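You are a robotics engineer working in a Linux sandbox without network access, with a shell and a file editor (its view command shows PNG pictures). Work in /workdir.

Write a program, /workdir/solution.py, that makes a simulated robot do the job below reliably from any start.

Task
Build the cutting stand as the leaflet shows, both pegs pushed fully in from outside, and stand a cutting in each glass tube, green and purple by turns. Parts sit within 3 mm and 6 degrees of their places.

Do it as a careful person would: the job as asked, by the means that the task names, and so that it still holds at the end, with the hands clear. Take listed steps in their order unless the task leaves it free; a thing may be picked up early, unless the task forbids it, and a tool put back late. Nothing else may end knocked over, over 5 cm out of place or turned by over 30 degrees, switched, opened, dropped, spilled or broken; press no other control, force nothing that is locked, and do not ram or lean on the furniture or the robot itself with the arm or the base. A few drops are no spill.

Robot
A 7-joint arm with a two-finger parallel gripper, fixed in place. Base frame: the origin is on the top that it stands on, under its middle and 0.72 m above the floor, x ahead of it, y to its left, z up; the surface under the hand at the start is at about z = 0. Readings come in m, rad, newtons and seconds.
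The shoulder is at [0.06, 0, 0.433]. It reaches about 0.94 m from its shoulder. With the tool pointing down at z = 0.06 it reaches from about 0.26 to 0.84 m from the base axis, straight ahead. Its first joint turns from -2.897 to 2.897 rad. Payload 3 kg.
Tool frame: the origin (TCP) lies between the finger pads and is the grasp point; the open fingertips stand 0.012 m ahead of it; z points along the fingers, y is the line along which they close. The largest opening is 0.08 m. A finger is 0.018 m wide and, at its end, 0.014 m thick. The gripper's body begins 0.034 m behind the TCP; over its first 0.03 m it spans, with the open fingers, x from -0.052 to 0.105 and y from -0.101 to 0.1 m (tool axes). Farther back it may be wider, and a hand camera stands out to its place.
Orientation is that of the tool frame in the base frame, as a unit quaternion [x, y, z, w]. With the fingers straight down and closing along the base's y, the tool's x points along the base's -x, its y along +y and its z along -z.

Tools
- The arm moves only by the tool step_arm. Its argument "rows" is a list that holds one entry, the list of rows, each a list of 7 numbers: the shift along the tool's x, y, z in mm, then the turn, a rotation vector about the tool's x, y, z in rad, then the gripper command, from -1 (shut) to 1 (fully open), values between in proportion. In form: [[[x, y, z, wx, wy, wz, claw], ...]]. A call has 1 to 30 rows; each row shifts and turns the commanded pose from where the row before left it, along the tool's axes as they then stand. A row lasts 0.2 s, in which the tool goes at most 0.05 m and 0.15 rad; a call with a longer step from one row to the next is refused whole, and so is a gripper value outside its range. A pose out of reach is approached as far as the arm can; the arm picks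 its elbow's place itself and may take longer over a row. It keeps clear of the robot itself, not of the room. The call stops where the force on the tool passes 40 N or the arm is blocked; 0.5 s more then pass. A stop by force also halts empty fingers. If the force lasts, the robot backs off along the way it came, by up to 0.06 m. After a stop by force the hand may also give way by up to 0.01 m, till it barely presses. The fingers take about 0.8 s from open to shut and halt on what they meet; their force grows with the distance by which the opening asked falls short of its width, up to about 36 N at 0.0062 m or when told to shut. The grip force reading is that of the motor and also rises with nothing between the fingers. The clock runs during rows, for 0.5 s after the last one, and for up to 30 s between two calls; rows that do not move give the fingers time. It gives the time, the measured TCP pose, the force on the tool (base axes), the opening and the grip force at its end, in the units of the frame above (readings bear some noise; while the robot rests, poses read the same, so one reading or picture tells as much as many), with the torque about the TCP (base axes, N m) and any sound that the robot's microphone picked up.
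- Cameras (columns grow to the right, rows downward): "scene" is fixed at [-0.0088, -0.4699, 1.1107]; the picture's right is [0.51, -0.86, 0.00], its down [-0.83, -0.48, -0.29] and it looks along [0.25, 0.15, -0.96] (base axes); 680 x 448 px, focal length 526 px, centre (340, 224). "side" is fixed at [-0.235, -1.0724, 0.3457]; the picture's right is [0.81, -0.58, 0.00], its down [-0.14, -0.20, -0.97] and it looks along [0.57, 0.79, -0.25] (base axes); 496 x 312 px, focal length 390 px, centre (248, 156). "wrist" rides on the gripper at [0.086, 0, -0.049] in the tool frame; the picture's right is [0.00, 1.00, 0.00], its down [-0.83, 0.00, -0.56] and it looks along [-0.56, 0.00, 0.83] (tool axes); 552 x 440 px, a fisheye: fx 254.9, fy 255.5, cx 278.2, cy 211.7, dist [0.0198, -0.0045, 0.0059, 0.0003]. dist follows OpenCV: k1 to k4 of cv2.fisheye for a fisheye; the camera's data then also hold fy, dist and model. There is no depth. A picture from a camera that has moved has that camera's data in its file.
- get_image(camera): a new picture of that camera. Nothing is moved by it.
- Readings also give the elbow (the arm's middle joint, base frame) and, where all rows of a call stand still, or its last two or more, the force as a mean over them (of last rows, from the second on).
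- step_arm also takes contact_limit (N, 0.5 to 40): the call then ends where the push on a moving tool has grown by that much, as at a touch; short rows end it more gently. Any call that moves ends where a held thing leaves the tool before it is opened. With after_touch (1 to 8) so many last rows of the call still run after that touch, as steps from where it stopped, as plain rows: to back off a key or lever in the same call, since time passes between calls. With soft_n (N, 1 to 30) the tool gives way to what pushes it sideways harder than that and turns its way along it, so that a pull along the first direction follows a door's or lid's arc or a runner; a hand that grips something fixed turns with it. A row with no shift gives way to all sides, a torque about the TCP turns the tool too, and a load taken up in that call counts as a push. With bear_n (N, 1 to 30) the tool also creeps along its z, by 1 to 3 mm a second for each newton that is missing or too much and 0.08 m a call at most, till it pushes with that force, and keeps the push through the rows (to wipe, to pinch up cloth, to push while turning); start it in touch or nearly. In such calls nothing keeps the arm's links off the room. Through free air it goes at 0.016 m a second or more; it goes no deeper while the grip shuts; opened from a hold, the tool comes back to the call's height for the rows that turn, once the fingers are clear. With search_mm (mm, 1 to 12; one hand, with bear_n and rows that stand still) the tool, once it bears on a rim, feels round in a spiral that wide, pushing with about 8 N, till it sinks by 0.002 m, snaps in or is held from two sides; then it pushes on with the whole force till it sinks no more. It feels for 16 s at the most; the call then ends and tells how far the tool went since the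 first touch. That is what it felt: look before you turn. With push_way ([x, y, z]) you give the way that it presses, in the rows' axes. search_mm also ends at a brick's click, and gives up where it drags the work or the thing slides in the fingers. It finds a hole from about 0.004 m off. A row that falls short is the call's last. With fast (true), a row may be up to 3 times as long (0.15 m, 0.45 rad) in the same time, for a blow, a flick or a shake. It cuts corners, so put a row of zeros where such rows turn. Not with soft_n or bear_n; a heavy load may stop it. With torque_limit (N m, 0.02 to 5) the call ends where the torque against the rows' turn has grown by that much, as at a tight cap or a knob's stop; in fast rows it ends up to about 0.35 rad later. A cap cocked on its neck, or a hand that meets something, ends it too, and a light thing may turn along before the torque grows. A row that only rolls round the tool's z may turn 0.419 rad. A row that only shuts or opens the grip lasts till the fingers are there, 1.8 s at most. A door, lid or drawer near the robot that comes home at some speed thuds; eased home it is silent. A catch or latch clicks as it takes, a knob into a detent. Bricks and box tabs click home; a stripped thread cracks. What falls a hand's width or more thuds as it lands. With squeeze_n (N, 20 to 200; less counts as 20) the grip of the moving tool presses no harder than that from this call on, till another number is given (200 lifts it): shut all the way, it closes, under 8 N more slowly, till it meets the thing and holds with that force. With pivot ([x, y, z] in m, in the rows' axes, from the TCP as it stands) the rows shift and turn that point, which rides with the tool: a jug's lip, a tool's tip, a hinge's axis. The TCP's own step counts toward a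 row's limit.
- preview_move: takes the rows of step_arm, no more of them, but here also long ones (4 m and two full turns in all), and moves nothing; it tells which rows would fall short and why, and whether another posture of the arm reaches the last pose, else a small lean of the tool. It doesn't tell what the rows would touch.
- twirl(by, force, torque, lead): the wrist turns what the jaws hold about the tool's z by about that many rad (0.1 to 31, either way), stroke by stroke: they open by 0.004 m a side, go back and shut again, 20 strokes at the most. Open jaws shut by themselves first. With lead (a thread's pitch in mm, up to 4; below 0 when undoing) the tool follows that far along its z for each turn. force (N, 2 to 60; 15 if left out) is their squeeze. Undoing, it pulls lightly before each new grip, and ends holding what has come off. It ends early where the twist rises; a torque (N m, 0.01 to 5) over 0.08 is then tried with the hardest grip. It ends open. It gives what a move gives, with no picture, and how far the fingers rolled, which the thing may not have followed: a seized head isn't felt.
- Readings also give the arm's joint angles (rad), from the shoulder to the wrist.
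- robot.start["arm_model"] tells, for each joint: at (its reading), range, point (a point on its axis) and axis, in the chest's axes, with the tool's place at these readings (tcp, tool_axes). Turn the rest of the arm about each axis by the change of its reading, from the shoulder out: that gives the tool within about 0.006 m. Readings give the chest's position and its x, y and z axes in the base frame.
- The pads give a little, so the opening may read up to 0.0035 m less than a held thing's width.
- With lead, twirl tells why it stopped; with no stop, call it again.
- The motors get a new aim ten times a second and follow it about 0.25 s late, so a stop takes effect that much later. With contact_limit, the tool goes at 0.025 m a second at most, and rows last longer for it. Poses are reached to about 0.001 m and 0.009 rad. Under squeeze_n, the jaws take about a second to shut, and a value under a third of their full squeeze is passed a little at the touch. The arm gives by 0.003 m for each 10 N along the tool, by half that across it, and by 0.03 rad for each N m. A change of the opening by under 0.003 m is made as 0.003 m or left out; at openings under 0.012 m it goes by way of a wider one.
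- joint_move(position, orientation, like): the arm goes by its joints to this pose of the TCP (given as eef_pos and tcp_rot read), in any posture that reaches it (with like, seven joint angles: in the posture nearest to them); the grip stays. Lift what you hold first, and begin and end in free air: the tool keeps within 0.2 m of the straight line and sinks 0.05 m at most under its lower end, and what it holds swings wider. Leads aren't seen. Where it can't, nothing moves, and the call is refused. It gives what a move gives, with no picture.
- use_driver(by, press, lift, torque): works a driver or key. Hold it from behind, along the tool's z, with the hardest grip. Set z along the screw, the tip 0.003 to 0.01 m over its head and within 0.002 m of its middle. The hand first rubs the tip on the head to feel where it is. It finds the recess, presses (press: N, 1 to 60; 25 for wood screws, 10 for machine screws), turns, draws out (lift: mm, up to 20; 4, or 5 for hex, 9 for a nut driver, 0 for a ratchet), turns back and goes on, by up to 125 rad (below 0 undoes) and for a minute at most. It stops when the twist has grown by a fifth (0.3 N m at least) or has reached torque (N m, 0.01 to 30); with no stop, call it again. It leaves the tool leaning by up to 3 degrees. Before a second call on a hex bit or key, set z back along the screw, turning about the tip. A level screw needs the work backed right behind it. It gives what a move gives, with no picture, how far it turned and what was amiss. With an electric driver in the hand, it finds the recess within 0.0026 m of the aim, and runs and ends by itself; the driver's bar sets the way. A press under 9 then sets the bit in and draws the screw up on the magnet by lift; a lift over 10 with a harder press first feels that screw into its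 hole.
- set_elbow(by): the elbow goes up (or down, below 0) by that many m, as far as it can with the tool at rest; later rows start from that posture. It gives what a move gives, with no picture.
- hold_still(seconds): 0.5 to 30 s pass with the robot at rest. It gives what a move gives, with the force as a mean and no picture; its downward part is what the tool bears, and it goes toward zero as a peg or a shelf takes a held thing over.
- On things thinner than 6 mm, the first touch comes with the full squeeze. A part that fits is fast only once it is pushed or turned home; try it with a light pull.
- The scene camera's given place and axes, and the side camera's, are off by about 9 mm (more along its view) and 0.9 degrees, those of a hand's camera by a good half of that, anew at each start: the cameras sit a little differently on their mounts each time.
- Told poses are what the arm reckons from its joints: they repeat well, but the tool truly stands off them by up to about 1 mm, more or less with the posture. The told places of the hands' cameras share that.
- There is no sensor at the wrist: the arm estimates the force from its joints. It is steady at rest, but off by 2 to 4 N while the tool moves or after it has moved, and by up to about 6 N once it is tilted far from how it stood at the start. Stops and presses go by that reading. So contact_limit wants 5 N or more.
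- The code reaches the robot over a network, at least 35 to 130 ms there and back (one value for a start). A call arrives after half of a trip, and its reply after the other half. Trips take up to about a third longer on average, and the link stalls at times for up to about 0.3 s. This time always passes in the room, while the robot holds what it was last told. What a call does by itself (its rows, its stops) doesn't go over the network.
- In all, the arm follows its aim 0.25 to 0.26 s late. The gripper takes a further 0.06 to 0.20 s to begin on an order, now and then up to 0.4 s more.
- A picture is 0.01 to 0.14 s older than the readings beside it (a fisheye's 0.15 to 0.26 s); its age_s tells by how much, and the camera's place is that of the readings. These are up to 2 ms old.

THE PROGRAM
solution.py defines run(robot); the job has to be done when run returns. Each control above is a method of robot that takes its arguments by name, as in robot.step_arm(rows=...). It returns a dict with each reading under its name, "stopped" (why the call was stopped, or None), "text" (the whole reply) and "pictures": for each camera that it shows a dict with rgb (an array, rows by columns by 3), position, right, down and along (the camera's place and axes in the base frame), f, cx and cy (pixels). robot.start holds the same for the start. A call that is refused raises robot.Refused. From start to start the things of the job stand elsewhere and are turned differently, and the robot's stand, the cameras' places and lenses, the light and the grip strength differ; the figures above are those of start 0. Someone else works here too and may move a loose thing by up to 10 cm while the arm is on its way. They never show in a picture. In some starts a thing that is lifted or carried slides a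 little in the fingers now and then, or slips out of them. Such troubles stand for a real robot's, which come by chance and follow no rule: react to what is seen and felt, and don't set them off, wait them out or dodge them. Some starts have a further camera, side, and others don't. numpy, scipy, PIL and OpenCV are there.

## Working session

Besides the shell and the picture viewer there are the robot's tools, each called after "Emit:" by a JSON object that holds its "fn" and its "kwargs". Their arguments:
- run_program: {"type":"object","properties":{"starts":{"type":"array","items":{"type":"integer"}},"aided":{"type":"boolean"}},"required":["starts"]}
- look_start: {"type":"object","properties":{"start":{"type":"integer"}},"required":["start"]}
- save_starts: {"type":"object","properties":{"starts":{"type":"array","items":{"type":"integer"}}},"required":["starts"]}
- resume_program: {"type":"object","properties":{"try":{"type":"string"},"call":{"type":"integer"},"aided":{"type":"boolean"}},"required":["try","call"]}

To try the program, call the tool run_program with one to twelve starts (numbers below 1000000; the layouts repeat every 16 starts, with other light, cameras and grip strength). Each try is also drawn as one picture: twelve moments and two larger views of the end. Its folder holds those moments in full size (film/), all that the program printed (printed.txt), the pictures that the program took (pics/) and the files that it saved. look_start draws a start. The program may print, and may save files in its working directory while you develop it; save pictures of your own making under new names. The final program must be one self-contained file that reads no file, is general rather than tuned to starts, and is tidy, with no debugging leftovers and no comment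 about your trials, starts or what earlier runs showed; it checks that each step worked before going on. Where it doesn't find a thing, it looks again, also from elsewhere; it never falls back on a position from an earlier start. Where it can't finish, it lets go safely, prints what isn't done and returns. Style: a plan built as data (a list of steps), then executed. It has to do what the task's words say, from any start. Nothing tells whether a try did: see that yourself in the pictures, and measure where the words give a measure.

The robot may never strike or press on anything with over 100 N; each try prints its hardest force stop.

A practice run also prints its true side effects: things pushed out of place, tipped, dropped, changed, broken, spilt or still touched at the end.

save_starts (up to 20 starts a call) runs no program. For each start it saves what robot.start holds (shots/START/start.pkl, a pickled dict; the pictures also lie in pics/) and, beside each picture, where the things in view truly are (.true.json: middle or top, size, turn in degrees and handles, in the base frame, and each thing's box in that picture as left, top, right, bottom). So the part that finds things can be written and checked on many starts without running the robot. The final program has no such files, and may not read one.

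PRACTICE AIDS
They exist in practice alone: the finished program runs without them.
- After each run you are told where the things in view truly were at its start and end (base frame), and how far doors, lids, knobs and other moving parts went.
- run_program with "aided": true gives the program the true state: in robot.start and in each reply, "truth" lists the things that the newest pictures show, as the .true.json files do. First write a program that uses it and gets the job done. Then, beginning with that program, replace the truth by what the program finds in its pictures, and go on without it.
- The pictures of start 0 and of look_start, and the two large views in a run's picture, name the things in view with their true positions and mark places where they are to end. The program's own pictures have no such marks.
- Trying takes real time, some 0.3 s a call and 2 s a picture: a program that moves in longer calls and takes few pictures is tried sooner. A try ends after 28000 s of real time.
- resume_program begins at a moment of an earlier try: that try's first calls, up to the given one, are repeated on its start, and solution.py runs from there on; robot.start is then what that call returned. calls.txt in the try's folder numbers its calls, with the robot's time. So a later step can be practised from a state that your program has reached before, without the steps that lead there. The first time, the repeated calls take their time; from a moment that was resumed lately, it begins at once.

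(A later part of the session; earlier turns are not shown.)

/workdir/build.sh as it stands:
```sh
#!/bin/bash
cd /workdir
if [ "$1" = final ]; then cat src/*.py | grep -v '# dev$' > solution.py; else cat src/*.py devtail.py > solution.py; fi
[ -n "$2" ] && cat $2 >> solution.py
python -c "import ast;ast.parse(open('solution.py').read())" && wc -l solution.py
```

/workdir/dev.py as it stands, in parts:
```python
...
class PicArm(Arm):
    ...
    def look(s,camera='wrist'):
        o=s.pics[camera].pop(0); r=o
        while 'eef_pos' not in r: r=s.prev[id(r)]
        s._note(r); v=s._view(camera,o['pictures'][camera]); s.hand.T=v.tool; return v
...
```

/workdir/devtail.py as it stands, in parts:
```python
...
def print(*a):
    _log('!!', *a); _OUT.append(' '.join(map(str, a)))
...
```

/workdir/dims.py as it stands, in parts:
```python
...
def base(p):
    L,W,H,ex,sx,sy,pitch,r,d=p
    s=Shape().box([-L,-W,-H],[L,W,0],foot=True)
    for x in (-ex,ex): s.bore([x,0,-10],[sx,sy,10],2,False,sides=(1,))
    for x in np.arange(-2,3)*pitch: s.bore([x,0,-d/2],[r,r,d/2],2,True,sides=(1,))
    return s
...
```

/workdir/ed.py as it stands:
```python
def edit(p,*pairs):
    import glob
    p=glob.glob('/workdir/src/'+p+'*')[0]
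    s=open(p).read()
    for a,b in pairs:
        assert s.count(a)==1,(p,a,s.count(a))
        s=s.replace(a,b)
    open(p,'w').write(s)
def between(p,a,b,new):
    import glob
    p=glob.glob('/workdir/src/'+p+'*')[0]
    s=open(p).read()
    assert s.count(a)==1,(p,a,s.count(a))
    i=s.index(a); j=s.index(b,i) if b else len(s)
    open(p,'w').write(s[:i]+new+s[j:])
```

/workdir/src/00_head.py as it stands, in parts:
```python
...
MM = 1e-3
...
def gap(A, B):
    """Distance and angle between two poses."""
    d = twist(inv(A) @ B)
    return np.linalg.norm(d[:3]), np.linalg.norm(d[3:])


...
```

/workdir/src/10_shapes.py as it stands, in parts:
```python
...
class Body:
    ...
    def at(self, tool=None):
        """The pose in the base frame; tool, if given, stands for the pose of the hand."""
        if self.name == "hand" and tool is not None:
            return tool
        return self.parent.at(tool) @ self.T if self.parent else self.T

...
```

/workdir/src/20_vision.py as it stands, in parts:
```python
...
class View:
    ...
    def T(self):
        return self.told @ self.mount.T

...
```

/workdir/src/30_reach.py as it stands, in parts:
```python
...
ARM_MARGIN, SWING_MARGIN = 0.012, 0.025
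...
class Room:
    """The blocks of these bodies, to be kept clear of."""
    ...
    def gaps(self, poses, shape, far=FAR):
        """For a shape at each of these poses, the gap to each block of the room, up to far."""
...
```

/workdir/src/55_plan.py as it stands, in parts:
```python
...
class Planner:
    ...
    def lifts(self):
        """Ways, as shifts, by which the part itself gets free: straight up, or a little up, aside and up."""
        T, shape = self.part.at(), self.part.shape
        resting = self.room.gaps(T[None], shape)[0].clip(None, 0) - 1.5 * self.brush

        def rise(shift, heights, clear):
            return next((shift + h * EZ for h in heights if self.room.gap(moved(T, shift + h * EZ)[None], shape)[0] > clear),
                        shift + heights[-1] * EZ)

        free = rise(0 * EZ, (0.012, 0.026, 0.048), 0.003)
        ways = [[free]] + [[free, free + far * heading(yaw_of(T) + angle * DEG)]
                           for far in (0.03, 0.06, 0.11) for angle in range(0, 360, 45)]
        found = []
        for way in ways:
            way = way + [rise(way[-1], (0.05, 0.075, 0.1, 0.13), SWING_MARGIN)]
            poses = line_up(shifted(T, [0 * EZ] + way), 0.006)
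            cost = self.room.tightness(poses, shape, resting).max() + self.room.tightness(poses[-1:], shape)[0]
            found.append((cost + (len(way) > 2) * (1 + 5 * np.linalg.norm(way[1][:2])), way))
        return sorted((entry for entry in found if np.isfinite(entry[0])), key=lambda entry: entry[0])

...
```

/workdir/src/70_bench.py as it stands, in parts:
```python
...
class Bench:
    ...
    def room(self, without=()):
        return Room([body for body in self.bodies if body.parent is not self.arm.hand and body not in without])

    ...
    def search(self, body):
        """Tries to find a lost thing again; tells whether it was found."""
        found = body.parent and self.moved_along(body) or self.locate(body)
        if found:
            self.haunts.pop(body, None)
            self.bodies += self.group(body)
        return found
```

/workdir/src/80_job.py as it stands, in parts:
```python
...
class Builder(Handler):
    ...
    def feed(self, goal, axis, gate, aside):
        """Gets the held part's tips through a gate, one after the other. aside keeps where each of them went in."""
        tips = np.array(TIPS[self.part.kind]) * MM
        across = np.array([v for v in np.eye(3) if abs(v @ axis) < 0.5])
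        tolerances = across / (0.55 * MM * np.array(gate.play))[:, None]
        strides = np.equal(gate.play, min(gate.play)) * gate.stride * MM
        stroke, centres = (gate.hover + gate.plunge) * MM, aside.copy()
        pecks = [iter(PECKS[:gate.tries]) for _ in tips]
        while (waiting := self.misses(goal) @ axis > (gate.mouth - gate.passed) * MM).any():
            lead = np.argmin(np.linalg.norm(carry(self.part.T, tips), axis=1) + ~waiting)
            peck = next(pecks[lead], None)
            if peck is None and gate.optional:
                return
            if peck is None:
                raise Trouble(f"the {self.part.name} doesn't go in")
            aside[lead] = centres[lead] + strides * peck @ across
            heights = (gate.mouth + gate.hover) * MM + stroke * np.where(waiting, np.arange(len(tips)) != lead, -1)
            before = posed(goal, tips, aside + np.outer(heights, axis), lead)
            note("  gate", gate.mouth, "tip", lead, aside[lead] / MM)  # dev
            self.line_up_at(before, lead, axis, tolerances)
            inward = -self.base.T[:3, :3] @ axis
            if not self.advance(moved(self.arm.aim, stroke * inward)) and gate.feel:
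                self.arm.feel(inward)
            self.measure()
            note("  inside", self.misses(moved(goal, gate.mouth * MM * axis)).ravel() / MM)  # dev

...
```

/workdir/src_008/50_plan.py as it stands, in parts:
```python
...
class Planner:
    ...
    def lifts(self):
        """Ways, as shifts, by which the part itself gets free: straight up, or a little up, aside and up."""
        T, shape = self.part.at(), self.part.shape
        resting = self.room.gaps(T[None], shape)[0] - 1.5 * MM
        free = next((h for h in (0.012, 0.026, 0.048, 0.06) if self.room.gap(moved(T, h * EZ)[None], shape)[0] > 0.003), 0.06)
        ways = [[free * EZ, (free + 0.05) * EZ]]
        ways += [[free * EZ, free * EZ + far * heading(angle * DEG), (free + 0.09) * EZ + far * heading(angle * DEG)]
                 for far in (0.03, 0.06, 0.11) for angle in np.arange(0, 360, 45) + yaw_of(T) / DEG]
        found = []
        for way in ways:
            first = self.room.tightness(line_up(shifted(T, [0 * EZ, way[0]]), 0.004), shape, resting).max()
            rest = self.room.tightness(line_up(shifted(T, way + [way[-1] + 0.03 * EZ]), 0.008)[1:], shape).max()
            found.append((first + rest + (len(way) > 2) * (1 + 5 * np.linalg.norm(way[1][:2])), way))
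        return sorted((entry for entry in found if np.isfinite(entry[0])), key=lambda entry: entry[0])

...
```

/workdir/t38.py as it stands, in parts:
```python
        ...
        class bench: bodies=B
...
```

```bash
cd /workdir && grep -n "TUBE_RADIUS\b.*=\|STEM_RADIUS.*=\|TUBE_LENGTH.*=" src/10_shapes.py | head; cat > t108.py <<'EOF'
import glob,re,numpy as np
rows=[]
for f in sorted(glob.glob('runs/0[5-7]*/log.txt')):
    if int(f[5:8])<54: continue
    L=open(f).read().split('=== step ')
    for blk in L[1:]:
        if 'cutting in tube' not in blk.split('\n')[0] or 'inside' not in blk: continue
        vec=lambda s:np.array(s.split(),float)
        ins=[vec(m) for m in re.findall(r'inside \[([^\]]*)\]',blk)]
        pre=blk[:blk.rindex('inside')]; post=blk[blk.rindex('inside'):]
        held=[(float(a),int(b),vec(c)) for a,b,c in re.findall(r'held ([\d.]+) (\d+) \[([^\]]*)\]',pre)]
        st1=len(re.findall('STOP',pre[pre.rindex('before'):])); 
        F=[vec(m.replace(',',' ')) for m in re.findall(r'STOP.*F=\[([^\]]*)\]',post.split('sight')[0])]
        bad=re.findall(r'!! .*: (.*)',post)
        rows.append((f[5:20],len(ins),np.hypot(*ins[-1][:2]),ins[-1][2],held[-2][0],held[-1][0],np.abs(held[-1][2][3:5]-held[-2][2][3:5]).max(),st1,len(F),max([np.hypot(*x[:2]) for x in F],default=0),bad))
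print(len(rows))
for r in rows:
    if r[2]>4.5 or r[-1] or r[4]<0.7 or r[8]>1 or r[7]: print(*[round(x,2) if isinstance(x,float) else x for x in r])
EOF
./py t108.py
```

```text
147:TUBE_LENGTH, TUBE_RADIUS = 115.0, 12.4
148:STEM_LENGTH, STEM_RADIUS, LEAF_AT = 157.0, 2.5, 130.0
338
054_start20000/ 1 6.23 -19.75 0.87 0.85 9.21 0 0 0 []
054_start20000/ 1 1.44 -19.88 0.98 0.98 4.77 1 8 6.18 ["the green cutting doesn't show on the stand"]
054_start20000/ 1 4.92 -18.79 0.97 0.92 3.13 0 0 0 []
054_start20000/ 1 5.48 -20.41 0.97 0.92 1.92 0 0 0 []
054_start20004/ 1 9.77 -20.63 0.96 0.96 3.8 0 0 0 []
054_start20006/ 1 5.72 -20.32 0.95 0.89 2.6 0 0 0 []
054_start20006/ 1 6.33 -19.96 0.95 0.89 1.79 0 0 0 []
054_start20006/ 1 8.62 -18.48 0.95 0.84 4.16 0 0 0 []
054_start20011/ 1 7.48 -16.66 0.92 0.89 11.97 0 0 0 []
054_start20011/ 1 0.84 -19.35 0.97 0.94 0.04 0 2 1.39 []
054_start20013/ 1 0.91 -20.45 0.97 0.86 1.09 0 2 5.74 []
054_start20018/ 1 9.06 -18.15 0.92 0.95 3.78 0 0 0 []
054_start20021/ 1 5.1 -14.36 0.97 0.95 3.32 0 0 0 []
054_start20028/ 1 1.86 -12.11 0.85 0.83 1.28 1 4 1.35 []
054_start20030/ 1 1.08 -19.82 0.37 0.5 0.0 0 0 0 []
054_start20031/ 1 5.25 -17.43 0.92 0.87 3.15 0 0 0 []
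063_start20027/ 1 0.21 -22.52 0.94 0.91 2.07 0 2 8.39 []
063_start20034/ 1 7.64 -19.26 1.0 0.95 4.04 0 0 0 []
063_start20035/ 1 4.71 -20.62 0.95 1.0 1.44 0 0 0 []
063_start20037/ 1 6.31 -20.76 1.0 0.97 2.81 0 0 0 []
063_start20039/ 1 8.13 -18.73 1.0 0.95 7.01 0 0 0 []
063_start20039/ 1 5.85 -17.95 0.89 0.84 9.57 0 0 0 []
063_start20039/ 1 4.82 -16.74 1.0 0.87 2.71 0 0 0 []
063_start20040/ 1 7.96 -17.9 0.95 0.9 6.45 0 0 0 []
063_start20042/ 1 0.76 -20.21 0.44 0.61 0.0 0 2 3.13 ["the purple cutting doesn't go all the way down"]
063_start20042/ 1 39.77 -20.37 0.66 0.76 18.07 0 2 3.12 []
063_start20044/ 1 6.35 -15.4 1.0 0.95 8.16 0 0 0 []
063_start20044/ 1 6.47 -18.14 0.95 0.89 5.79 0 0 0 []
063_start20045/ 1 6.61 -19.2 0.92 0.92 2.89 0 0 0 []
063_start20045/ 1 50.9 -20.39 0.58 0.79 25.01 0 3 3.67 []
063_start20046/ 1 4.64 -22.25 0.97 0.87 0.44 0 0 0 []
063_start20046/ 1 5.64 -18.67 0.95 0.9 2.48 0 0 0 []
068_start30000/ 1 7.12 -19.22 0.85 0.77 7.75 0 0 0 []
068_start30002/ 1 6.05 -18.84 0.89 0.84 3.13 0 0 0 []
068_start30002/ 1 0.68 -18.04 0.76 0.83 0.88 0 2 2.24 []
068_start30005/ 1 4.87 -19.18 0.95 0.86 2.98 0 0 0 []
068_start30007/ 1 8.27 -17.27 1.0 0.95 5.61 0 0 0 []
068_start30007/ 1 4.71 -18.85 0.98 0.9 2.34 0 0 0 []
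068_start30007/ 1 0.72 -24.8 0.97 0.95 1.15 1 1 3.11 ["the green cutting doesn't show on the stand"]
068_start30008/ 1 5.8 -18.71 0.97 0.87 4.01 0 0 0 []
068_start30008/ 1 1.97 -13.14 0.68 0.72 5.38 0 0 0 []
068_start30009/ 1 8.39 -19.99 0.97 0.89 4.01 0 0 0 []
068_start30010/ 1 7.65 -19.9 0.95 0.89 3.01 0 0 0 []
069_start30013/ 1 5.02 -15.09 1.0 0.92 15.06 0 0 0 []
069_start30013/ 1 7.64 -20.44 0.97 0.92 4.89 0 0 0 []
069_start30015/ 1 4.65 -18.26 0.89 0.86 4.18 0 0 0 []
069_start30016/ 1 6.46 -20.04 0.79 0.74 7.32 0 0 0 []
069_start30016/ 1 5.53 -19.73 0.97 0.95 8.34 0 0 0 []
069_start30017/ 1 6.82 -18.16 0.98 0.98 2.74 0 0 0 []
069_start30018/ 1 5.1 -17.8 0.9 0.89 3.2 0 0 0 []
069_start30018/ 1 5.11 -17.44 0.97 0.92 2.22 0 0 0 []
069_start30022/ 1 3.23 -21.43 0.95 0.89 1.4 0 2 4.32 []
069_start30023/ 1 23.81 -21.24 0.88 0.77 12.32 0 0 0 []
069_start30023/ 1 0.25 -19.87 0.44 0.58 0.0 0 0 0 []
070_start30012/ 2 2.17 -10.3 0.81 0.81 1.06 2 1 2.77 ["the green cutting doesn't go all the way down"]
070_start30021/ 1 5.03 -18.66 0.92 0.84 4.18 0 0 0 []
070_start30024/ 1 5.94 -16.94 1.0 0.95 3.21 0 0 0 []
070_start30024/ 1 6.42 -16.31 0.97 0.95 5.51 0 0 0 []
070_start30024/ 1 7.21 -20.41 1.0 0.97 3.55 0 0 0 []
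070_start30026/ 1 8.23 -20.3 0.97 0.95 3.96 0 0 0 []
070_start30026/ 1 5.21 -18.29 1.0 0.95 12.03 0 0 0 []
070_start30029/ 1 10.69 -18.4 1.0 0.95 4.92 0 0 0 []
070_start30030/ 1 4.81 -18.01 0.92 0.88 2.39 0 0 0 []
070_start30030/ 1 6.36 -12.16 0.95 0.92 3.2 0 0 0 []
070_start30030/ 1 2.48 -16.02 0.98 0.85 1.95 0 2 6.89 []
070_start30031/ 1 4.77 -15.01 0.89 0.82 2.33 0 0 0 []
070_start30031/ 1 4.56 -12.01 0.97 0.87 12.42 0 0 0 []
070_start30033/ 1 5.97 -19.08 0.98 0.88 1.76 0 0 0 []
070_start30033/ 1 5.9 -20.01 0.91 0.93 3.33 0 0 0 []
073_start30027/ 1 0.41 -18.64 0.97 0.94 10.57 0 2 2.43 []
073_start30028/ 1 0.95 -17.53 0.92 0.86 0.17 1 9 4.81 ["the green cutting doesn't show on the stand"]
073_start30028/ 1 5.17 -14.4 0.97 0.92 4.03 0 0 0 []
073_start30028/ 1 4.67 -14.76 0.98 0.95 21.87 0 0 0 []
073_start30035/ 1 2.21 -19.04 0.97 0.81 4.96 0 3 3.0 []
073_start30036/ 1 6.63 -14.17 0.95 0.89 2.97 0 0 0 []
073_start30036/ 1 1.18 -19.43 0.86 0.78 0.33 0 0 0 ["the purple cutting doesn't show on the stand"]
073_start30037/ 1 5.53 -19.76 0.92 0.86 5.41 0 0 0 []
073_start30038/ 1 10.5 -15.27 0.58 0.63 14.82 1 4 4.03 ["the purple cutting doesn't show on the stand"]
073_start30039/ 1 4.06 -24.13 0.97 0.95 2.69 1 0 0 ["the green cutting doesn't show on the stand"]
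073_start30039/ 1 7.3 -18.72 1.0 0.92 2.54 0 0 0 []
073_start30040/ 1 0.96 -19.79 0.39 0.29 0.0 0 0 0 []
073_start30042/ 1 0.15 -19.44 1.0 0.86 3.74 0 5 1.4 []
073_start30043/ 1 8.96 -16.69 0.85 0.9 5.1 0 0 0 []
073_start30043/ 1 7.52 -16.5 1.0 0.95 5.74 0 0 0 []
```

```bash
cd /workdir && cat > t109.py <<'EOF'
import glob,re,numpy as np
for f in sorted(glob.glob('runs/0[5-7]*/log.txt')):
    if int(f[5:8])<54: continue
    L=open(f).read().split('=== step ')
    for blk in L[1:]:
        if 'cutting in tube' not in blk.split('\n')[0] or 'inside' not in blk: continue
        pre=blk[:blk.rindex('inside')]; post=blk[blk.rindex('inside'):]
        st1=len(re.findall('STOP',pre[pre.rindex('before'):])); 
        if st1 or "doesn't show" in post:
            print('#####',f[5:20],blk.split('\n')[0]); 
            ls=blk.split('\n'); k=max([i for i,l in enumerate(ls) if '] take' in l],default=0)
            for l in ls[k:]:
                if not re.search('land|stand [01]|sight|gate|recognise',l): print(re.sub(r' +',' ',l.replace('np.float64','').replace('array',''))[:130])
EOF
./py t109.py
```

```text
##### 054_start20000/ green cutting in tube 3 t 900.7 cpu 86
[533] take green cutting True ((4.2), ([ 3.51, -3.76, 112.04, -180. , -60. , 133.08]))
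[541] width 0.004 squeeze 7.5 off [-0.19 -0.71 0.68 -0.03 -0.14 0.03]
[548] held 0.98 46 [-2.7 0.74 1.21 8.49 0.34 -5.17]
[551] held 0.98 46 [-1.89 0.78 0.94 9.05 -0.19 -5.52]
[551] before [-0.61 0.97 0.29]
 [552] STOP row 4 touch F=[-4.3, 0.1, 6.9]
[554] held 0.98 46 [-2.27 0.56 1.14 4.28 -0.08 -3.51]
[554] inside [ -0.67 -1.28 -19.88]
 [555] STOP row 3 touch F=[-5.4, 0.8, 5.7]
 [556] STOP row 1 touch F=[-5.1, -0.4, 7.3]
 [557] STOP row 2 touch F=[-6.1, -1.0, 6.3]
 [558] STOP row 2 touch F=[-4.8, -0.5, 6.5]
 [559] STOP row 1 touch F=[-3.4, -1.2, 6.3]
 [560] STOP row 2 touch F=[-4.6, -0.2, 6.6]
 [561] STOP row 2 touch F=[-5.0, 0.1, 6.5]
 [562] STOP row 2 touch F=[-3.9, 0.8, 6.1]
!! green cutting in tube 3: the green cutting doesn't show on the stand
[580] 
##### 054_start20028/ green cutting in tube 1 t 601.4 cpu 67
[376] take green cutting True ((4.3), ([ -0.27, 7.04, 101.68, -180. , 75. , 92.17]))
[384] width 0.0044 squeeze 4.6 off [ 0.01 -0.12 0.02 -0.07 0.11 -0.06]
[390] held 0.88 40 [ 0.14 -0.05 0. -0.81 0.08 0.04]
[393] held 0.85 41 [-2.19 -0.18 -0.04 -1.26 0.07 -0.22]
[393] before [-1.01 1.11 2.63]
 [394] STOP row 3 touch F=[-1.2, -0.1, -0.6]
[396] held 0.83 41 [-5.6 -0.34 -1.22 -2.54 0.07 0.27]
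[396] inside [ -1.82 -0.36 -12.11]
 [397] STOP row 2 touch F=[-0.8, 0.7, 0.4]
 [398] STOP row 2 touch F=[-0.1, -0.3, 0.3]
 [399] STOP row 5 touch F=[0.2, 0.1, -1.2]
 [400] STOP row 4 touch F=[0.9, 1.0, -2.4]
[411] 
##### 068_start30007/ green cutting in tube 5 t 1094.5 cpu 97
[633] take green cutting True ((7.0), ([ 9.52, -0.7 , 90.35, -180. , 75. , -4.18]))
[641] width 0.0042 squeeze 7.9 off [-0.24 -0.3 -0.05 -0.21 0.03 -0.15]
[646] held 1.0 38 [ 0.76 1.71 0.74 7.21 -0.79 2.41]
[649] held 0.97 39 [-0.21 3.05 0.39 14.63 -1.14 4.15]
[649] before [-0.69 0.01 1.84]
 [650] STOP row 3 touch F=[2.1, 2.3, -1.8]
[652] held 0.95 37 [ 5.13 2.86 2.14 13.48 -0.83 3.91]
[652] inside [ -0.72 -0.06 -24.8 ]
 [653] STOP row 4 touch F=[2.3, 2.1, -0.5]
!! green cutting in tube 5: the green cutting doesn't show on the stand
[671] 
##### 070_start30012/ green cutting in tube 1 t 695.1 cpu 81
[383] take green cutting True ((4.1), ([ 0.04, 4.05, 100.87, -180. , 75. , 89.45]))
[391] width 0.0042 squeeze 7.6 off [-0.31 0.51 -0.45 0. -0.1 0.11]
[397] held 0.88 41 [-3.47 0.11 -0.26 -1.81 -1.41 -0.53]
[400] held 0.86 42 [-1.27 -0.06 0.46 -2.3 -2.65 -0.48]
[400] before [-0.35 3.5 -1.5 ]
[402] held 0.86 42 [-1.35 0.01 0.42 -2.42 -2.51 -0.59]
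[402] before [ 0.57 -0.55 0.19]
 [403] STOP row 3 touch F=[-0.4, -3.8, 0.3]
 [404] STOP row 2 touch F=[-1.1, -3.5, 1.6]
[406] held 0.81 42 [-2.35 0.04 -0.17 -2.51 -1.77 -0.22]
[406] inside [-0.49 -2.64 -7.45]
[408] held 0.81 42 [-2.39 -0. -0.23 -2.43 -1.7 -0.28]
[408] before [ 1. -0.28 0.23]
 [409] STOP row 3 touch F=[-1.1, -3.4, 1.0]
 [410] STOP row 1 touch F=[-0.8, -2.9, 0.3]
[412] held 0.81 42 [-3.59 0.06 -0.46 -2.41 -0.64 -0.3 ]
[412] inside [ 1.13 -1.85 -10.3 ]
 [413] STOP row 1 touch F=[-0.6, -2.7, 0.6]
!! green cutting in tube 1: the green cutting doesn't go all the way down
[413] 
##### 073_start30028/ green cutting in tube 1 t 642.0 cpu 62
[364] take green cutting True ((3.8), ([ -2.13, 3.44, 110.87, 180. , 75. , 121.74]))
[372] width 0.004 squeeze 7.7 off [ 0.42 -0.13 0.34 0.2 -0.1 0.07]
[378] held 0.89 37 [-3.73 2.58 0.23 37.34 -3.16 9.4 ]
[381] held 0.92 37 [-5.56 2.55 -0.24 37.96 -3.22 9.58]
[381] before [-0.64 0.41 2.44]
 [382] STOP row 4 touch F=[-4.2, -0.1, 0.0]
[384] held 0.86 37 [-4.18 2.47 0.1 37.79 -3.3 10.12]
[384] inside [ -0.88 -0.37 -17.53]
 [385] STOP row 2 touch F=[-4.8, 0.3, 1.5]
 [386] STOP row 2 touch F=[-3.2, -0.3, 0.9]
 [387] STOP row 2 touch F=[-3.6, -0.5, -0.2]
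 [388] STOP row 2 touch F=[-3.5, 0.1, 0.1]
 [389] STOP row 3 touch F=[-4.0, -0.5, 0.4]
 [390] STOP row 2 touch F=[-4.1, -1.6, 1.2]
 [391] STOP row 2 touch F=[-3.7, -1.3, 0.3]
 [392] STOP row 2 touch F=[-4.5, -0.4, -0.6]
 [393] STOP row 2 touch F=[-2.9, -0.7, 1.2]
!! green cutting in tube 1: the green cutting doesn't show on the stand
[411] 
##### 073_start30036/ purple cutting in tube 2 t 706.3 cpu 68
[424] take purple cutting True ((6.7), ([ -8.71, 3.91, 112.35, -180. , 75. , 155.82]))
[432] width 0.0041 squeeze 8.2 off [-0.03 -0.23 0.09 -0.12 0.09 0.03]
[439] held 0.81 37 [-4.74 1.09 -0.78 6.11 -0.04 1.56]
[442] held 0.86 36 [-1.03 0.88 -0.25 5.18 -0.02 1.24]
[442] before [ 0.62 0.48 -2.94]
[444] held 0.78 37 [-4.29 0.82 -0.99 5.51 -0.01 1.18]
[444] inside [ 0.95 0.7 -19.43]
!! purple cutting in tube 2: the purple cutting doesn't show on the stand
[462] 
##### 073_start30038/ purple cutting in tube 2 t 625.3 cpu 60
[431] take purple cutting True ((5.0), ([ 8.71, -3.91, 112.35, -180. , 75. , -24.15]))
[438] width 0.0041 squeeze 6.5 off [-0.06 -0.32 0.42 0.03 -0.02 0.21]
[444] held 0.62 37 [ 2.86 -0.48 -0.8 -3. -5.66 -1.16]
[447] held 0.58 36 [ 2.86 -0.48 -0.8 -3. -5.66 -1.16]
[447] before [-0.92 0.24 0.09]
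 [448] STOP row 3 touch F=[4.0, -3.0, 1.9]
[450] held 0.63 35 [-2.05 1.98 -0.3 11.82 -0.11 2.77]
[450] inside [ -7.36 7.49 -15.27]
 [451] STOP row 3 touch F=[3.7, -1.6, 1.7]
 [452] STOP row 2 touch F=[2.5, -1.6, 1.2]
 [453] STOP row 2 touch F=[3.0, -2.4, 0.4]
 [454] STOP row 2 touch F=[3.3, -2.2, 1.6]
!! purple cutting in tube 2: the purple cutting doesn't show on the stand
[473] 
##### 073_start30039/ green cutting in tube 5 t 1002.6 cpu 98
[606] take green cutting True ((6.6), ([ 9.53, 0.68, 90.35, -180. , 75. , 4.07]))
[614] width 0.004 squeeze 6.6 off [ 0.21 -0.15 0.46 -0.03 -0.07 -0.18]
[619] held 0.97 39 [-0.79 1.7 -0.44 7.45 -0.26 2.39]
[622] held 0.97 39 [-0.18 1.8 -0.24 8.16 -0.53 2.45]
[622] before [0.51 0.38 0.48]
 [623] STOP row 3 touch F=[1.9, -2.6, -2.5]
[625] held 0.95 37 [3.04 1.81 1.02 9.56 2.16 3.3 ]
[625] inside [ -3.91 -1.09 -24.13]
!! green cutting in tube 5: the green cutting doesn't show on the stand
[643] 
```

```bash
cd /workdir && for r in 054_start20000 068_start30007 073_start30028 073_start30036 073_start30039; do echo "## $r"; grep -B5 -A4 "doesn't show on the stand" runs/$r/log.txt | sed 's/np.float64//g; s/  */ /g' | cut -c1-150; grep "stand [01]" runs/$r/log.txt | tail -1; done
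```

```text
## 054_start20000
[573] sight green cutting Match(share=(0.08), count=50) [-0.38 3.76 29.82 -2.15 3.86 -0.27]
[577] stand 0.82 562 False [ 288.35 -153.13 21.82 -0.01 -0.03 -90.85] lean 0.0
[577] sight green cutting Match(share=(0.1388888888888889), count=36) [-5.41 -2.44 -0.19 -2.53 1.48 -3.19]
[580] stand 0.74 271 False [ 288.33 -153.11 22.36 0.2 -0.01 -90.86] lean 0.0
[580] sight green cutting Match(share=(0.1388888888888889), count=36) [-0.08 3.96 1.68 4.47 -0.01 -6.51]
!! green cutting in tube 3: the green cutting doesn't show on the stand
[580] === step purple cutting in tube 4 t 995.1 cpu 94
[593] search green cutting True [ 12.09 -173.8 4.15 60.08 81.2 77.71]
[593] take purple cutting True ((3.9), array([ 9.88, -3.95, 105.22, -180. , 60. , -21.81]))
[600] recognise purple cutting Match(share=(1.0), count=46) [-0.28 0.61 -0.15 0.36 -0.02 0.7 ]
[1084]     stand 0.76 580 False [ 288.17 -153.16   21.98    0.03   -0.09  -90.78] lean 0.0
## 068_start30007
[664] sight green cutting Match(share=(0.2222222222222222), count=36) [ 2.79 4.49 -0.44 1.11 -0.26 -20.41]
[668] stand 0.8 631 False [366.89 55.72 21.48 0.16 -0.1 64.77] lean 0.0
[668] sight green cutting Match(share=(0.22857142857142856), count=35) [ 2.6 5. 0.35 1.01 -0.29 -20.34]
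[671] stand 0.73 248 False [368.63 54.86 21.69 -0.21 -0.04 64.99] lean 0.0
[671] sight green cutting Match(share=(0.125), count=32) [-5.83 4.19 -0.11 5.23 2.44 85.48]
!! green cutting in tube 5: the green cutting doesn't show on the stand
[671] === step green cutting in tube 5 t 1186.5 cpu 103
[683] search green cutting True [417.03 -55.02 2.05 77.17 -62.21 -23.3 ]
[683] take green cutting True ((4.1), array([ 7.22, 3.75, 103.77, 180. , 60. , 27.46]))
[690] recognise green cutting Match(share=(0.9555555555555556), count=45) [ 0.49 -0.18 0.02 0.22 -0.31 -11.43]
[762]     stand 0.79 623 False [367.49  55.53  21.7   -0.03   0.02  65.1 ] lean 0.0
## 073_start30028
[404] sight green cutting Match(share=(0.0851063829787234), count=47) [ 4.69 5.44 30.9 1.86 -0.3 -39.27]
[408] stand 0.9 584 False [340.46 357.08 21.71 0.06 0.01 69.96] lean -0.0
[408] sight green cutting Match(share=(0.21212121212121213), count=33) [-2.18 3.6 2.18 4.08 -1.98 28.77]
[411] stand 0.77 367 False [340.2 357.51 21.79 -0.04 0.04 69.97] lean 0.0
[411] sight green cutting Match(share=(0.2972972972972973), count=37) [-2.06 -4.77 3.83 -6.7 0.47 29.08]
!! green cutting in tube 1: the green cutting doesn't show on the stand
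[411] === step purple cutting in tube 2 t 732.7 cpu 66
[423] search green cutting True [547.31 310.99 1.88 -76.15 -67.32 21.62]
[423] take purple cutting True ((6.1), array([ -10.22, 2.97, 115.22, -180. , 60. , 163.77]))
[429] recognise purple cutting Match(share=(1.0), count=46) [-0.19 -0.29 1.61 0.17 -0.11 -1.79]
[679]     stand 0.73 645 False [339.91 357.9   22.17   0.14   0.04  70.05] lean 0.0
## 073_start30036
[454] sight purple cutting Match(share=(0.10526315789473684), count=38) [ -3.61 2.22 8.41 -1.91 4.55 -79.6 ]
[458] stand 0.78 605 False [334.03 336.84 22.63 0.11 -0.01 99.79] lean 0.0
[458] sight purple cutting Match(share=(0.1111111111111111), count=36) [ 3.55 6.03 0.37 5.2 -5.66 67.39]
[462] stand 0.8 333 False [333.14 337.56 22.95 0.1 -0.02 99.89] lean -0.0
[462] sight purple cutting Match(share=(0.11428571428571428), count=35) [ 3.58 6.22 -0.14 5.18 -5.48 67.56]
!! purple cutting in tube 2: the purple cutting doesn't show on the stand
[462] === step green cutting in tube 3 t 791.3 cpu 72
[475] search purple cutting True [256.43 359.96 2.85 -84.72 22.11 11.71]
[475] take green cutting True ((4.4), array([ -3.81, -3.46, 112.04, -180. , -60. , 42.23]))
[481] recognise green cutting Match(share=(1.0), count=33) [ 1.93 -5.44 0.33 -1.59 -1.35 -0.42]
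[663]     stand 0.79 625 False [333.85 336.7   21.58   0.09   0.11  99.99] lean -0.0
## 073_start30039
[635] sight green cutting Match(share=(0.13157894736842105), count=38) [ -1.52 -3.78 15.09 3.12 -1.48 -17.66]
[639] stand 0.82 540 False [366.54 53. 21.61 0.05 -0.07 64.77] lean -0.0
[639] sight green cutting Match(share=(0.3023255813953488), count=43) [ 1.59 5.97 21.22 -1.47 0.5 -19.09]
[643] stand 0.86 301 False [367.34 52.8 21.96 -0.25 0.03 64.64] lean 0.0
[643] sight green cutting Match(share=(0.2903225806451613), count=31) [ -2. -2.06 0.05 -2.11 -3.6 -92.99]
!! green cutting in tube 5: the green cutting doesn't show on the stand
[643] === step green cutting in tube 5 t 1089.4 cpu 104
[655] search green cutting True [443.75 44.26 2.67 78.68 -12.26 -33.27]
[655] take green cutting False None
[663] recognise green cutting Match(share=(1.0), count=46) [ 0.55 -1.16 -0.17 -1.11 -0.54 10.21]
[960]     stand 0.77 607 False [363.47  53.75  20.9    0.03   0.02  63.57] lean 0.0
```

```bash
cd /workdir && cat src/50_grips.py
```

```text
# ---------------------------------------------------------------- grips

# T is the tool's pose in the part's axes; the fingers come at the part with this opening and close to this width.
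Grip = collections.namedtuple("Grip", "T width opening cost")
TIPS = {"end": [(0, 0, -TENON)], "rail": [(-END_AT, 0, -5), (END_AT, 0, -5)], "peg": [(24, 0, 0)],
        "tube": [(0, 0, 0)], "cutting": [(0, 0, 0)]}    # the points that go in first
SCANT_OPENING = 0.01
FINGERTIPS = np.array(list(itertools.product((-9.5, 9.5), (-14, 14), [12]))) * MM       # corners of the shut fingers


def grips_at(point, closing, tilt, width, cost, spare=14):
    """The two grips, one each way round, that point down the part's z and then lean about the closing direction."""
    T = frame(np.array(point) * MM, -EZ, np.cross(closing, -EZ)) @ pose(turn=tilt * DEG * EY)
    return [Grip(T @ turned(turn), width * MM, (width + spare) * MM, cost) for turn in (0, np.pi)]


def fingertip(tilt):
    """How far the fingers' lowest corner lies under the TCP, in mm, when the tool leans by so many degrees."""
    return 12 * np.cos(tilt * DEG) + 9.5 * np.abs(np.sin(tilt * DEG))


def poor_sight(kind, grip):
    """A cost for a grip with which the hand's camera sees the part's tips badly."""
    camera, tips = grip.T @ CAMERA, np.array(TIPS[kind]) * MM
    if kind == "rail":
        slots = carry(inv(camera), tips)
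        return 1.2 * (np.abs(np.arctan2(slots[:, 1], slots[:, 2]) / DEG + 12).min() > 27)
    return (max(26 - np.arccos(unit(camera[:3, 3] - tips[0])[2]) / DEG, 0) / 12) ** 2


@functools.lru_cache(None)
def grips(kind):
    """All the grips that are worth trying on a kind of part."""
    found = []
    if kind == "end":
        for tilt in steps(90, 15):
            found += grips_at((0, 0, 86), EX, tilt, 11.8, 0, 16)
            for x in steps(10, 2.5) if tilt else [0]:
                found += grips_at((x, 0, 88), EY, tilt, 28, 1 + abs(x) / 10)
    elif kind == "rail":
        for x, tilt, above in itertools.product(steps(96, 8), steps(50, 10), (-8.5, -3.5)):
            found += grips_at((x, 0, above + fingertip(tilt)), EY, tilt, 56, (x / 45) ** 2 + 1.5 * (above > -5), 12)
    elif kind == "base":        # a finger in each of two cups
        return [grip for x in (-20, 20, -60, 60) for grip in grips_at((x, 0, 8), EX, 0, 14, abs(x) / 20, 12)]
    elif kind == "tray":        # across the ends' holder
        return [grip for x, tilt in itertools.product(range(-15, 106, 15), steps(30, 15))
                for grip in grips_at((x, -90.2, 13 + fingertip(tilt)), EY, tilt, 39.5, abs(x) / 60 + abs(tilt) / 30)]
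    elif kind == "board":       # across either rack
        return [grip for (y, top, width), x, tilt in itertools.product(((0, 48, 40), (115, 58, 30)), (-75, -25), steps(15, 15))
                for grip in grips_at((x, y, top - 8), EY, tilt, width, abs(x) / 100 + abs(tilt) / 30)]
    elif kind == "peg":
        for tilt, back in itertools.product(steps(60, 15), (0, 3)):
            x = -2 - back - fingertip(90 - abs(tilt)) * (tilt <= 0) - 12 * (tilt > 0)
            found += grips_at((x, 0, fingertip(tilt) - 5.2), EY, tilt, 14, 0.1 * back, 12)
        for tilt in steps(75, 15):
            found += grips_at((4, 0, fingertip(tilt) - 5.2), EX, tilt, 39.5, 1, 12)
        return [grip._replace(T=pose(turn=quarter * np.pi / 2 * EX) @ grip.T) for quarter in range(4) for grip in found]
    else:
        for yaw, tilt in itertools.product(range(0, 180, 15), steps(90, 15)):
            found += grips_at((0, 0, TUBE_LENGTH - 13), heading(yaw * DEG), tilt, 2 * TUBE_RADIUS, 0)
    found = [grip._replace(cost=grip.cost + poor_sight(kind, grip)) for grip in found]
    if kind == "rail":
        found += [grip._replace(T=pose(turn=np.pi * EX) @ grip.T) for grip in found]
    return found


def skewed_grips(part):
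    """Grips that are set a little askew and open less widely, for a part in a tight spot."""
    usual, draw = [grip for grip in grips(part.kind) if (part.at() @ grip.T)[2, 2] < -0.2], np.random.default_rng(0)
    offsets = draw.uniform(-1, 1, (16000, 6)) * spread([2, 3, 1.5], [15, 7, 15]) - spread([0, 0, 1.5], 0)
    changes, skews = pose(offsets[:, :3], offsets[:, 3:]), np.hypot(offsets[:, 3], offsets[:, 5])
    return [Grip(grip.T @ change, grip.width, grip.width + spare, grip.cost + 3 * skew + (skew * grip.width / 0.006) ** 4)
            for grip, change, skew, spare in zip(itertools.cycle(usual), changes, skews, draw.choice([0.006, 0.01], len(skews)))]


def stem_tools(cutting, ways):
    """Poses of the tool in a cutting's axes. Each way gives, in mm and degrees: the height on the stem, the roll round
    it from straight above, the tilt towards the leaves, the skew, how far the fingers reach under the stem, and a turn.
    """
    height, roll, tilt, skew, under, turn = np.asarray(ways, float).T
    down = frame((0, 0, 0), EZ, 0.01 * EX - cutting.at()[2, :3])
    x = -6 * np.clip(tilt / 15, -1, 1)
    z = (fingertip(tilt) - under + x * np.sin(tilt * DEG)) / np.cos(tilt * DEG)
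    return (down @ pose(np.outer(height * MM, EZ), np.outer(roll * DEG, EZ)) @ frame((0, 0, 0), EX, EZ)
            @ turned(skew * DEG) @ pose(turn=np.outer(tilt * DEG, EY)) @ pose(-MM * np.column_stack([x, 0 * x, z]))
            @ turned(np.pi * (turn > 0)))


def stem_grips(cutting):
    """Firm grips on a cutting's stem, with which it can be stood in a tube."""
    lying = abs(cutting.at()[2, 2]) < 0.7
    ways = np.array(list(itertools.product((116, 106, 94, 80), steps(16, 4) if lying else range(0, 360, 15),
                                           range(-60, 16, 15), [0], (4.5, 7, 10) if lying else [10], (0, 1))))
    costs = (116 - ways[:, 0]) / 30 + lying * np.abs(ways[:, 1]) / 20 + 0.12 * (10 - ways[:, 4])
    tools = stem_tools(cutting, ways)
    costs += 2 * ((tools @ CAMERA)[:, 2, 3] > LEAF_AT * MM) + (ways[:, 2] + 30).clip(0) / 20    # where the cut end won't show
    return [Grip(T, 2 * STEM_RADIUS * MM, 0.016, cost) for T, cost in zip(tools, costs)]


def stem_room(cutting, room, ways):
    """For ways to grip a cutting, the least of the room round the hand, the spare reach and the depth of the grip."""
    tools = cutting.at() @ stem_tools(cutting, ways)
    spare = np.minimum(0.3 * spare_reach(tools) - MM, (ways[:, 4] - 0.7) * MM)
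    near = spare > -0.008
    if near.any():
        gaps = room.gaps(tools[near], hand_shape(SCANT_OPENING), 0.012) + 0.004 * (room.kinds == "cutting")
        spare[near] = np.minimum(spare[near], gaps.min(1) + 0.3 * MM)
    return np.where(near, spare.clip(-0.008), -0.008) + 0.1 * spare


def scant_grips(cutting, room, least):
    """The grips on a cutting in a tight spot that find the most room, and this much at least; they serve to move it."""
    draw, found = np.random.default_rng(0), []
    high, low = np.array([118, 35, 45, 5, 6, 1]), np.array([8, -35, -60, -5, 0.7, -1])
    ways = draw.uniform(low, high, (5000, 6))
    for scale in 0.1 * 0.68 ** np.arange(9):
        spare = stem_room(cutting, room, ways)
        order = np.argsort(-spare - 1e-5 * ways[:, 0])[:50]
        found += [Grip(T @ pose(0.7 * min(margin, 0.003) * EZ), 2 * STEM_RADIUS * MM, SCANT_OPENING, 12 - 2 * margin / MM)
                  for T, margin in zip(stem_tools(cutting, ways[order]), spare[order]) if margin > max(least, 0)]
        ways = np.clip(np.repeat(ways[order], 12, 0) + scale * (high - low) * draw.normal(size=(600, 6)), low, high)
    return found


def pinched(kind, T, grip):
    """The pose in the tool's axes that a part at T takes as the pads close on it."""
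    across = T[1, :3]
    if kind in ("tube", "cutting"):
        normal = T[:3, :3] @ unit(across * [1, 1, 0])
    else:
        normal = T[:3, :3] @ np.round(across)
    T = pose(turn=np.cross(normal, EY)) @ T
    return moved(T, -EY * carry(T, np.zeros(3) if kind == "cutting" else grip.T[:3, 3]))
```

```bash
cd /workdir && ./py - <<'EOF'
from ed import edit
edit('55',('''        T, shape = self.part.at(), self.part.shape
        resting = self.room.gaps(T[None], shape)[0].clip(None, 0) - 1.5 * self.brush
''','''        T, shape, page = self.part.at(), self.part.shape, Room([self.bench.leaflet])
        resting = self.room.gaps(T[None], shape)[0].clip(None, 0) - 1.5 * self.brush
'''),('''            found.append((cost + (len(way) > 2) * (1 + 5 * np.linalg.norm(way[1][:2])), way))
''','''            spare = page.gap(poses, shape)      # a stiff leaf would hook behind the leaflet's edge and drag it along
            cost += 3 * (spare[-1] < SWING_MARGIN) if spare.min() > min(spare[0] - MM, 0.012) else np.inf
            found.append((cost + (len(way) > 2) * (1 + 5 * np.linalg.norm(way[1][:2])), way))
'''))
edit('80',('''            inward = -self.base.T[:3, :3] @ axis
''','''            self.part.kind == "cutting" and [self.arm.look(camera) for camera in self.arm.first if camera != "wrist"]  # dev
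            inward = -self.base.T[:3, :3] @ axis
'''))
EOF
./py t107.py | head -4; ./build.sh; df -h /workdir | tail -1
```

```text
3.6235934231276468 [ -4.35   1.53  40.91 131.8  -83.29  27.1 ] [array([-0.003,  0.   ,  0.06 ])] [array([0.   , 0.   , 0.012]), array([0.026, 0.015, 0.012]), array([0.026, 0.015, 0.142])] [ 1.165  0.97   0.371  1.627 -0.59   0.66   1.941]
[ 1.248  0.799  0.251  1.634 -0.327  0.751  1.741] [ 135.68  679.44  159.1  -179.86    2.41  175.76]
True
[ 135.68  679.44  159.1  -179.86    2.41  175.76] [(np.str_('table'), np.float64(30.0)), (np.str_('leaflet'), np.float64(25.9))] [0.03]
2954 solution.py
/dev/vda        252G  3.6G   78G   5% /
```

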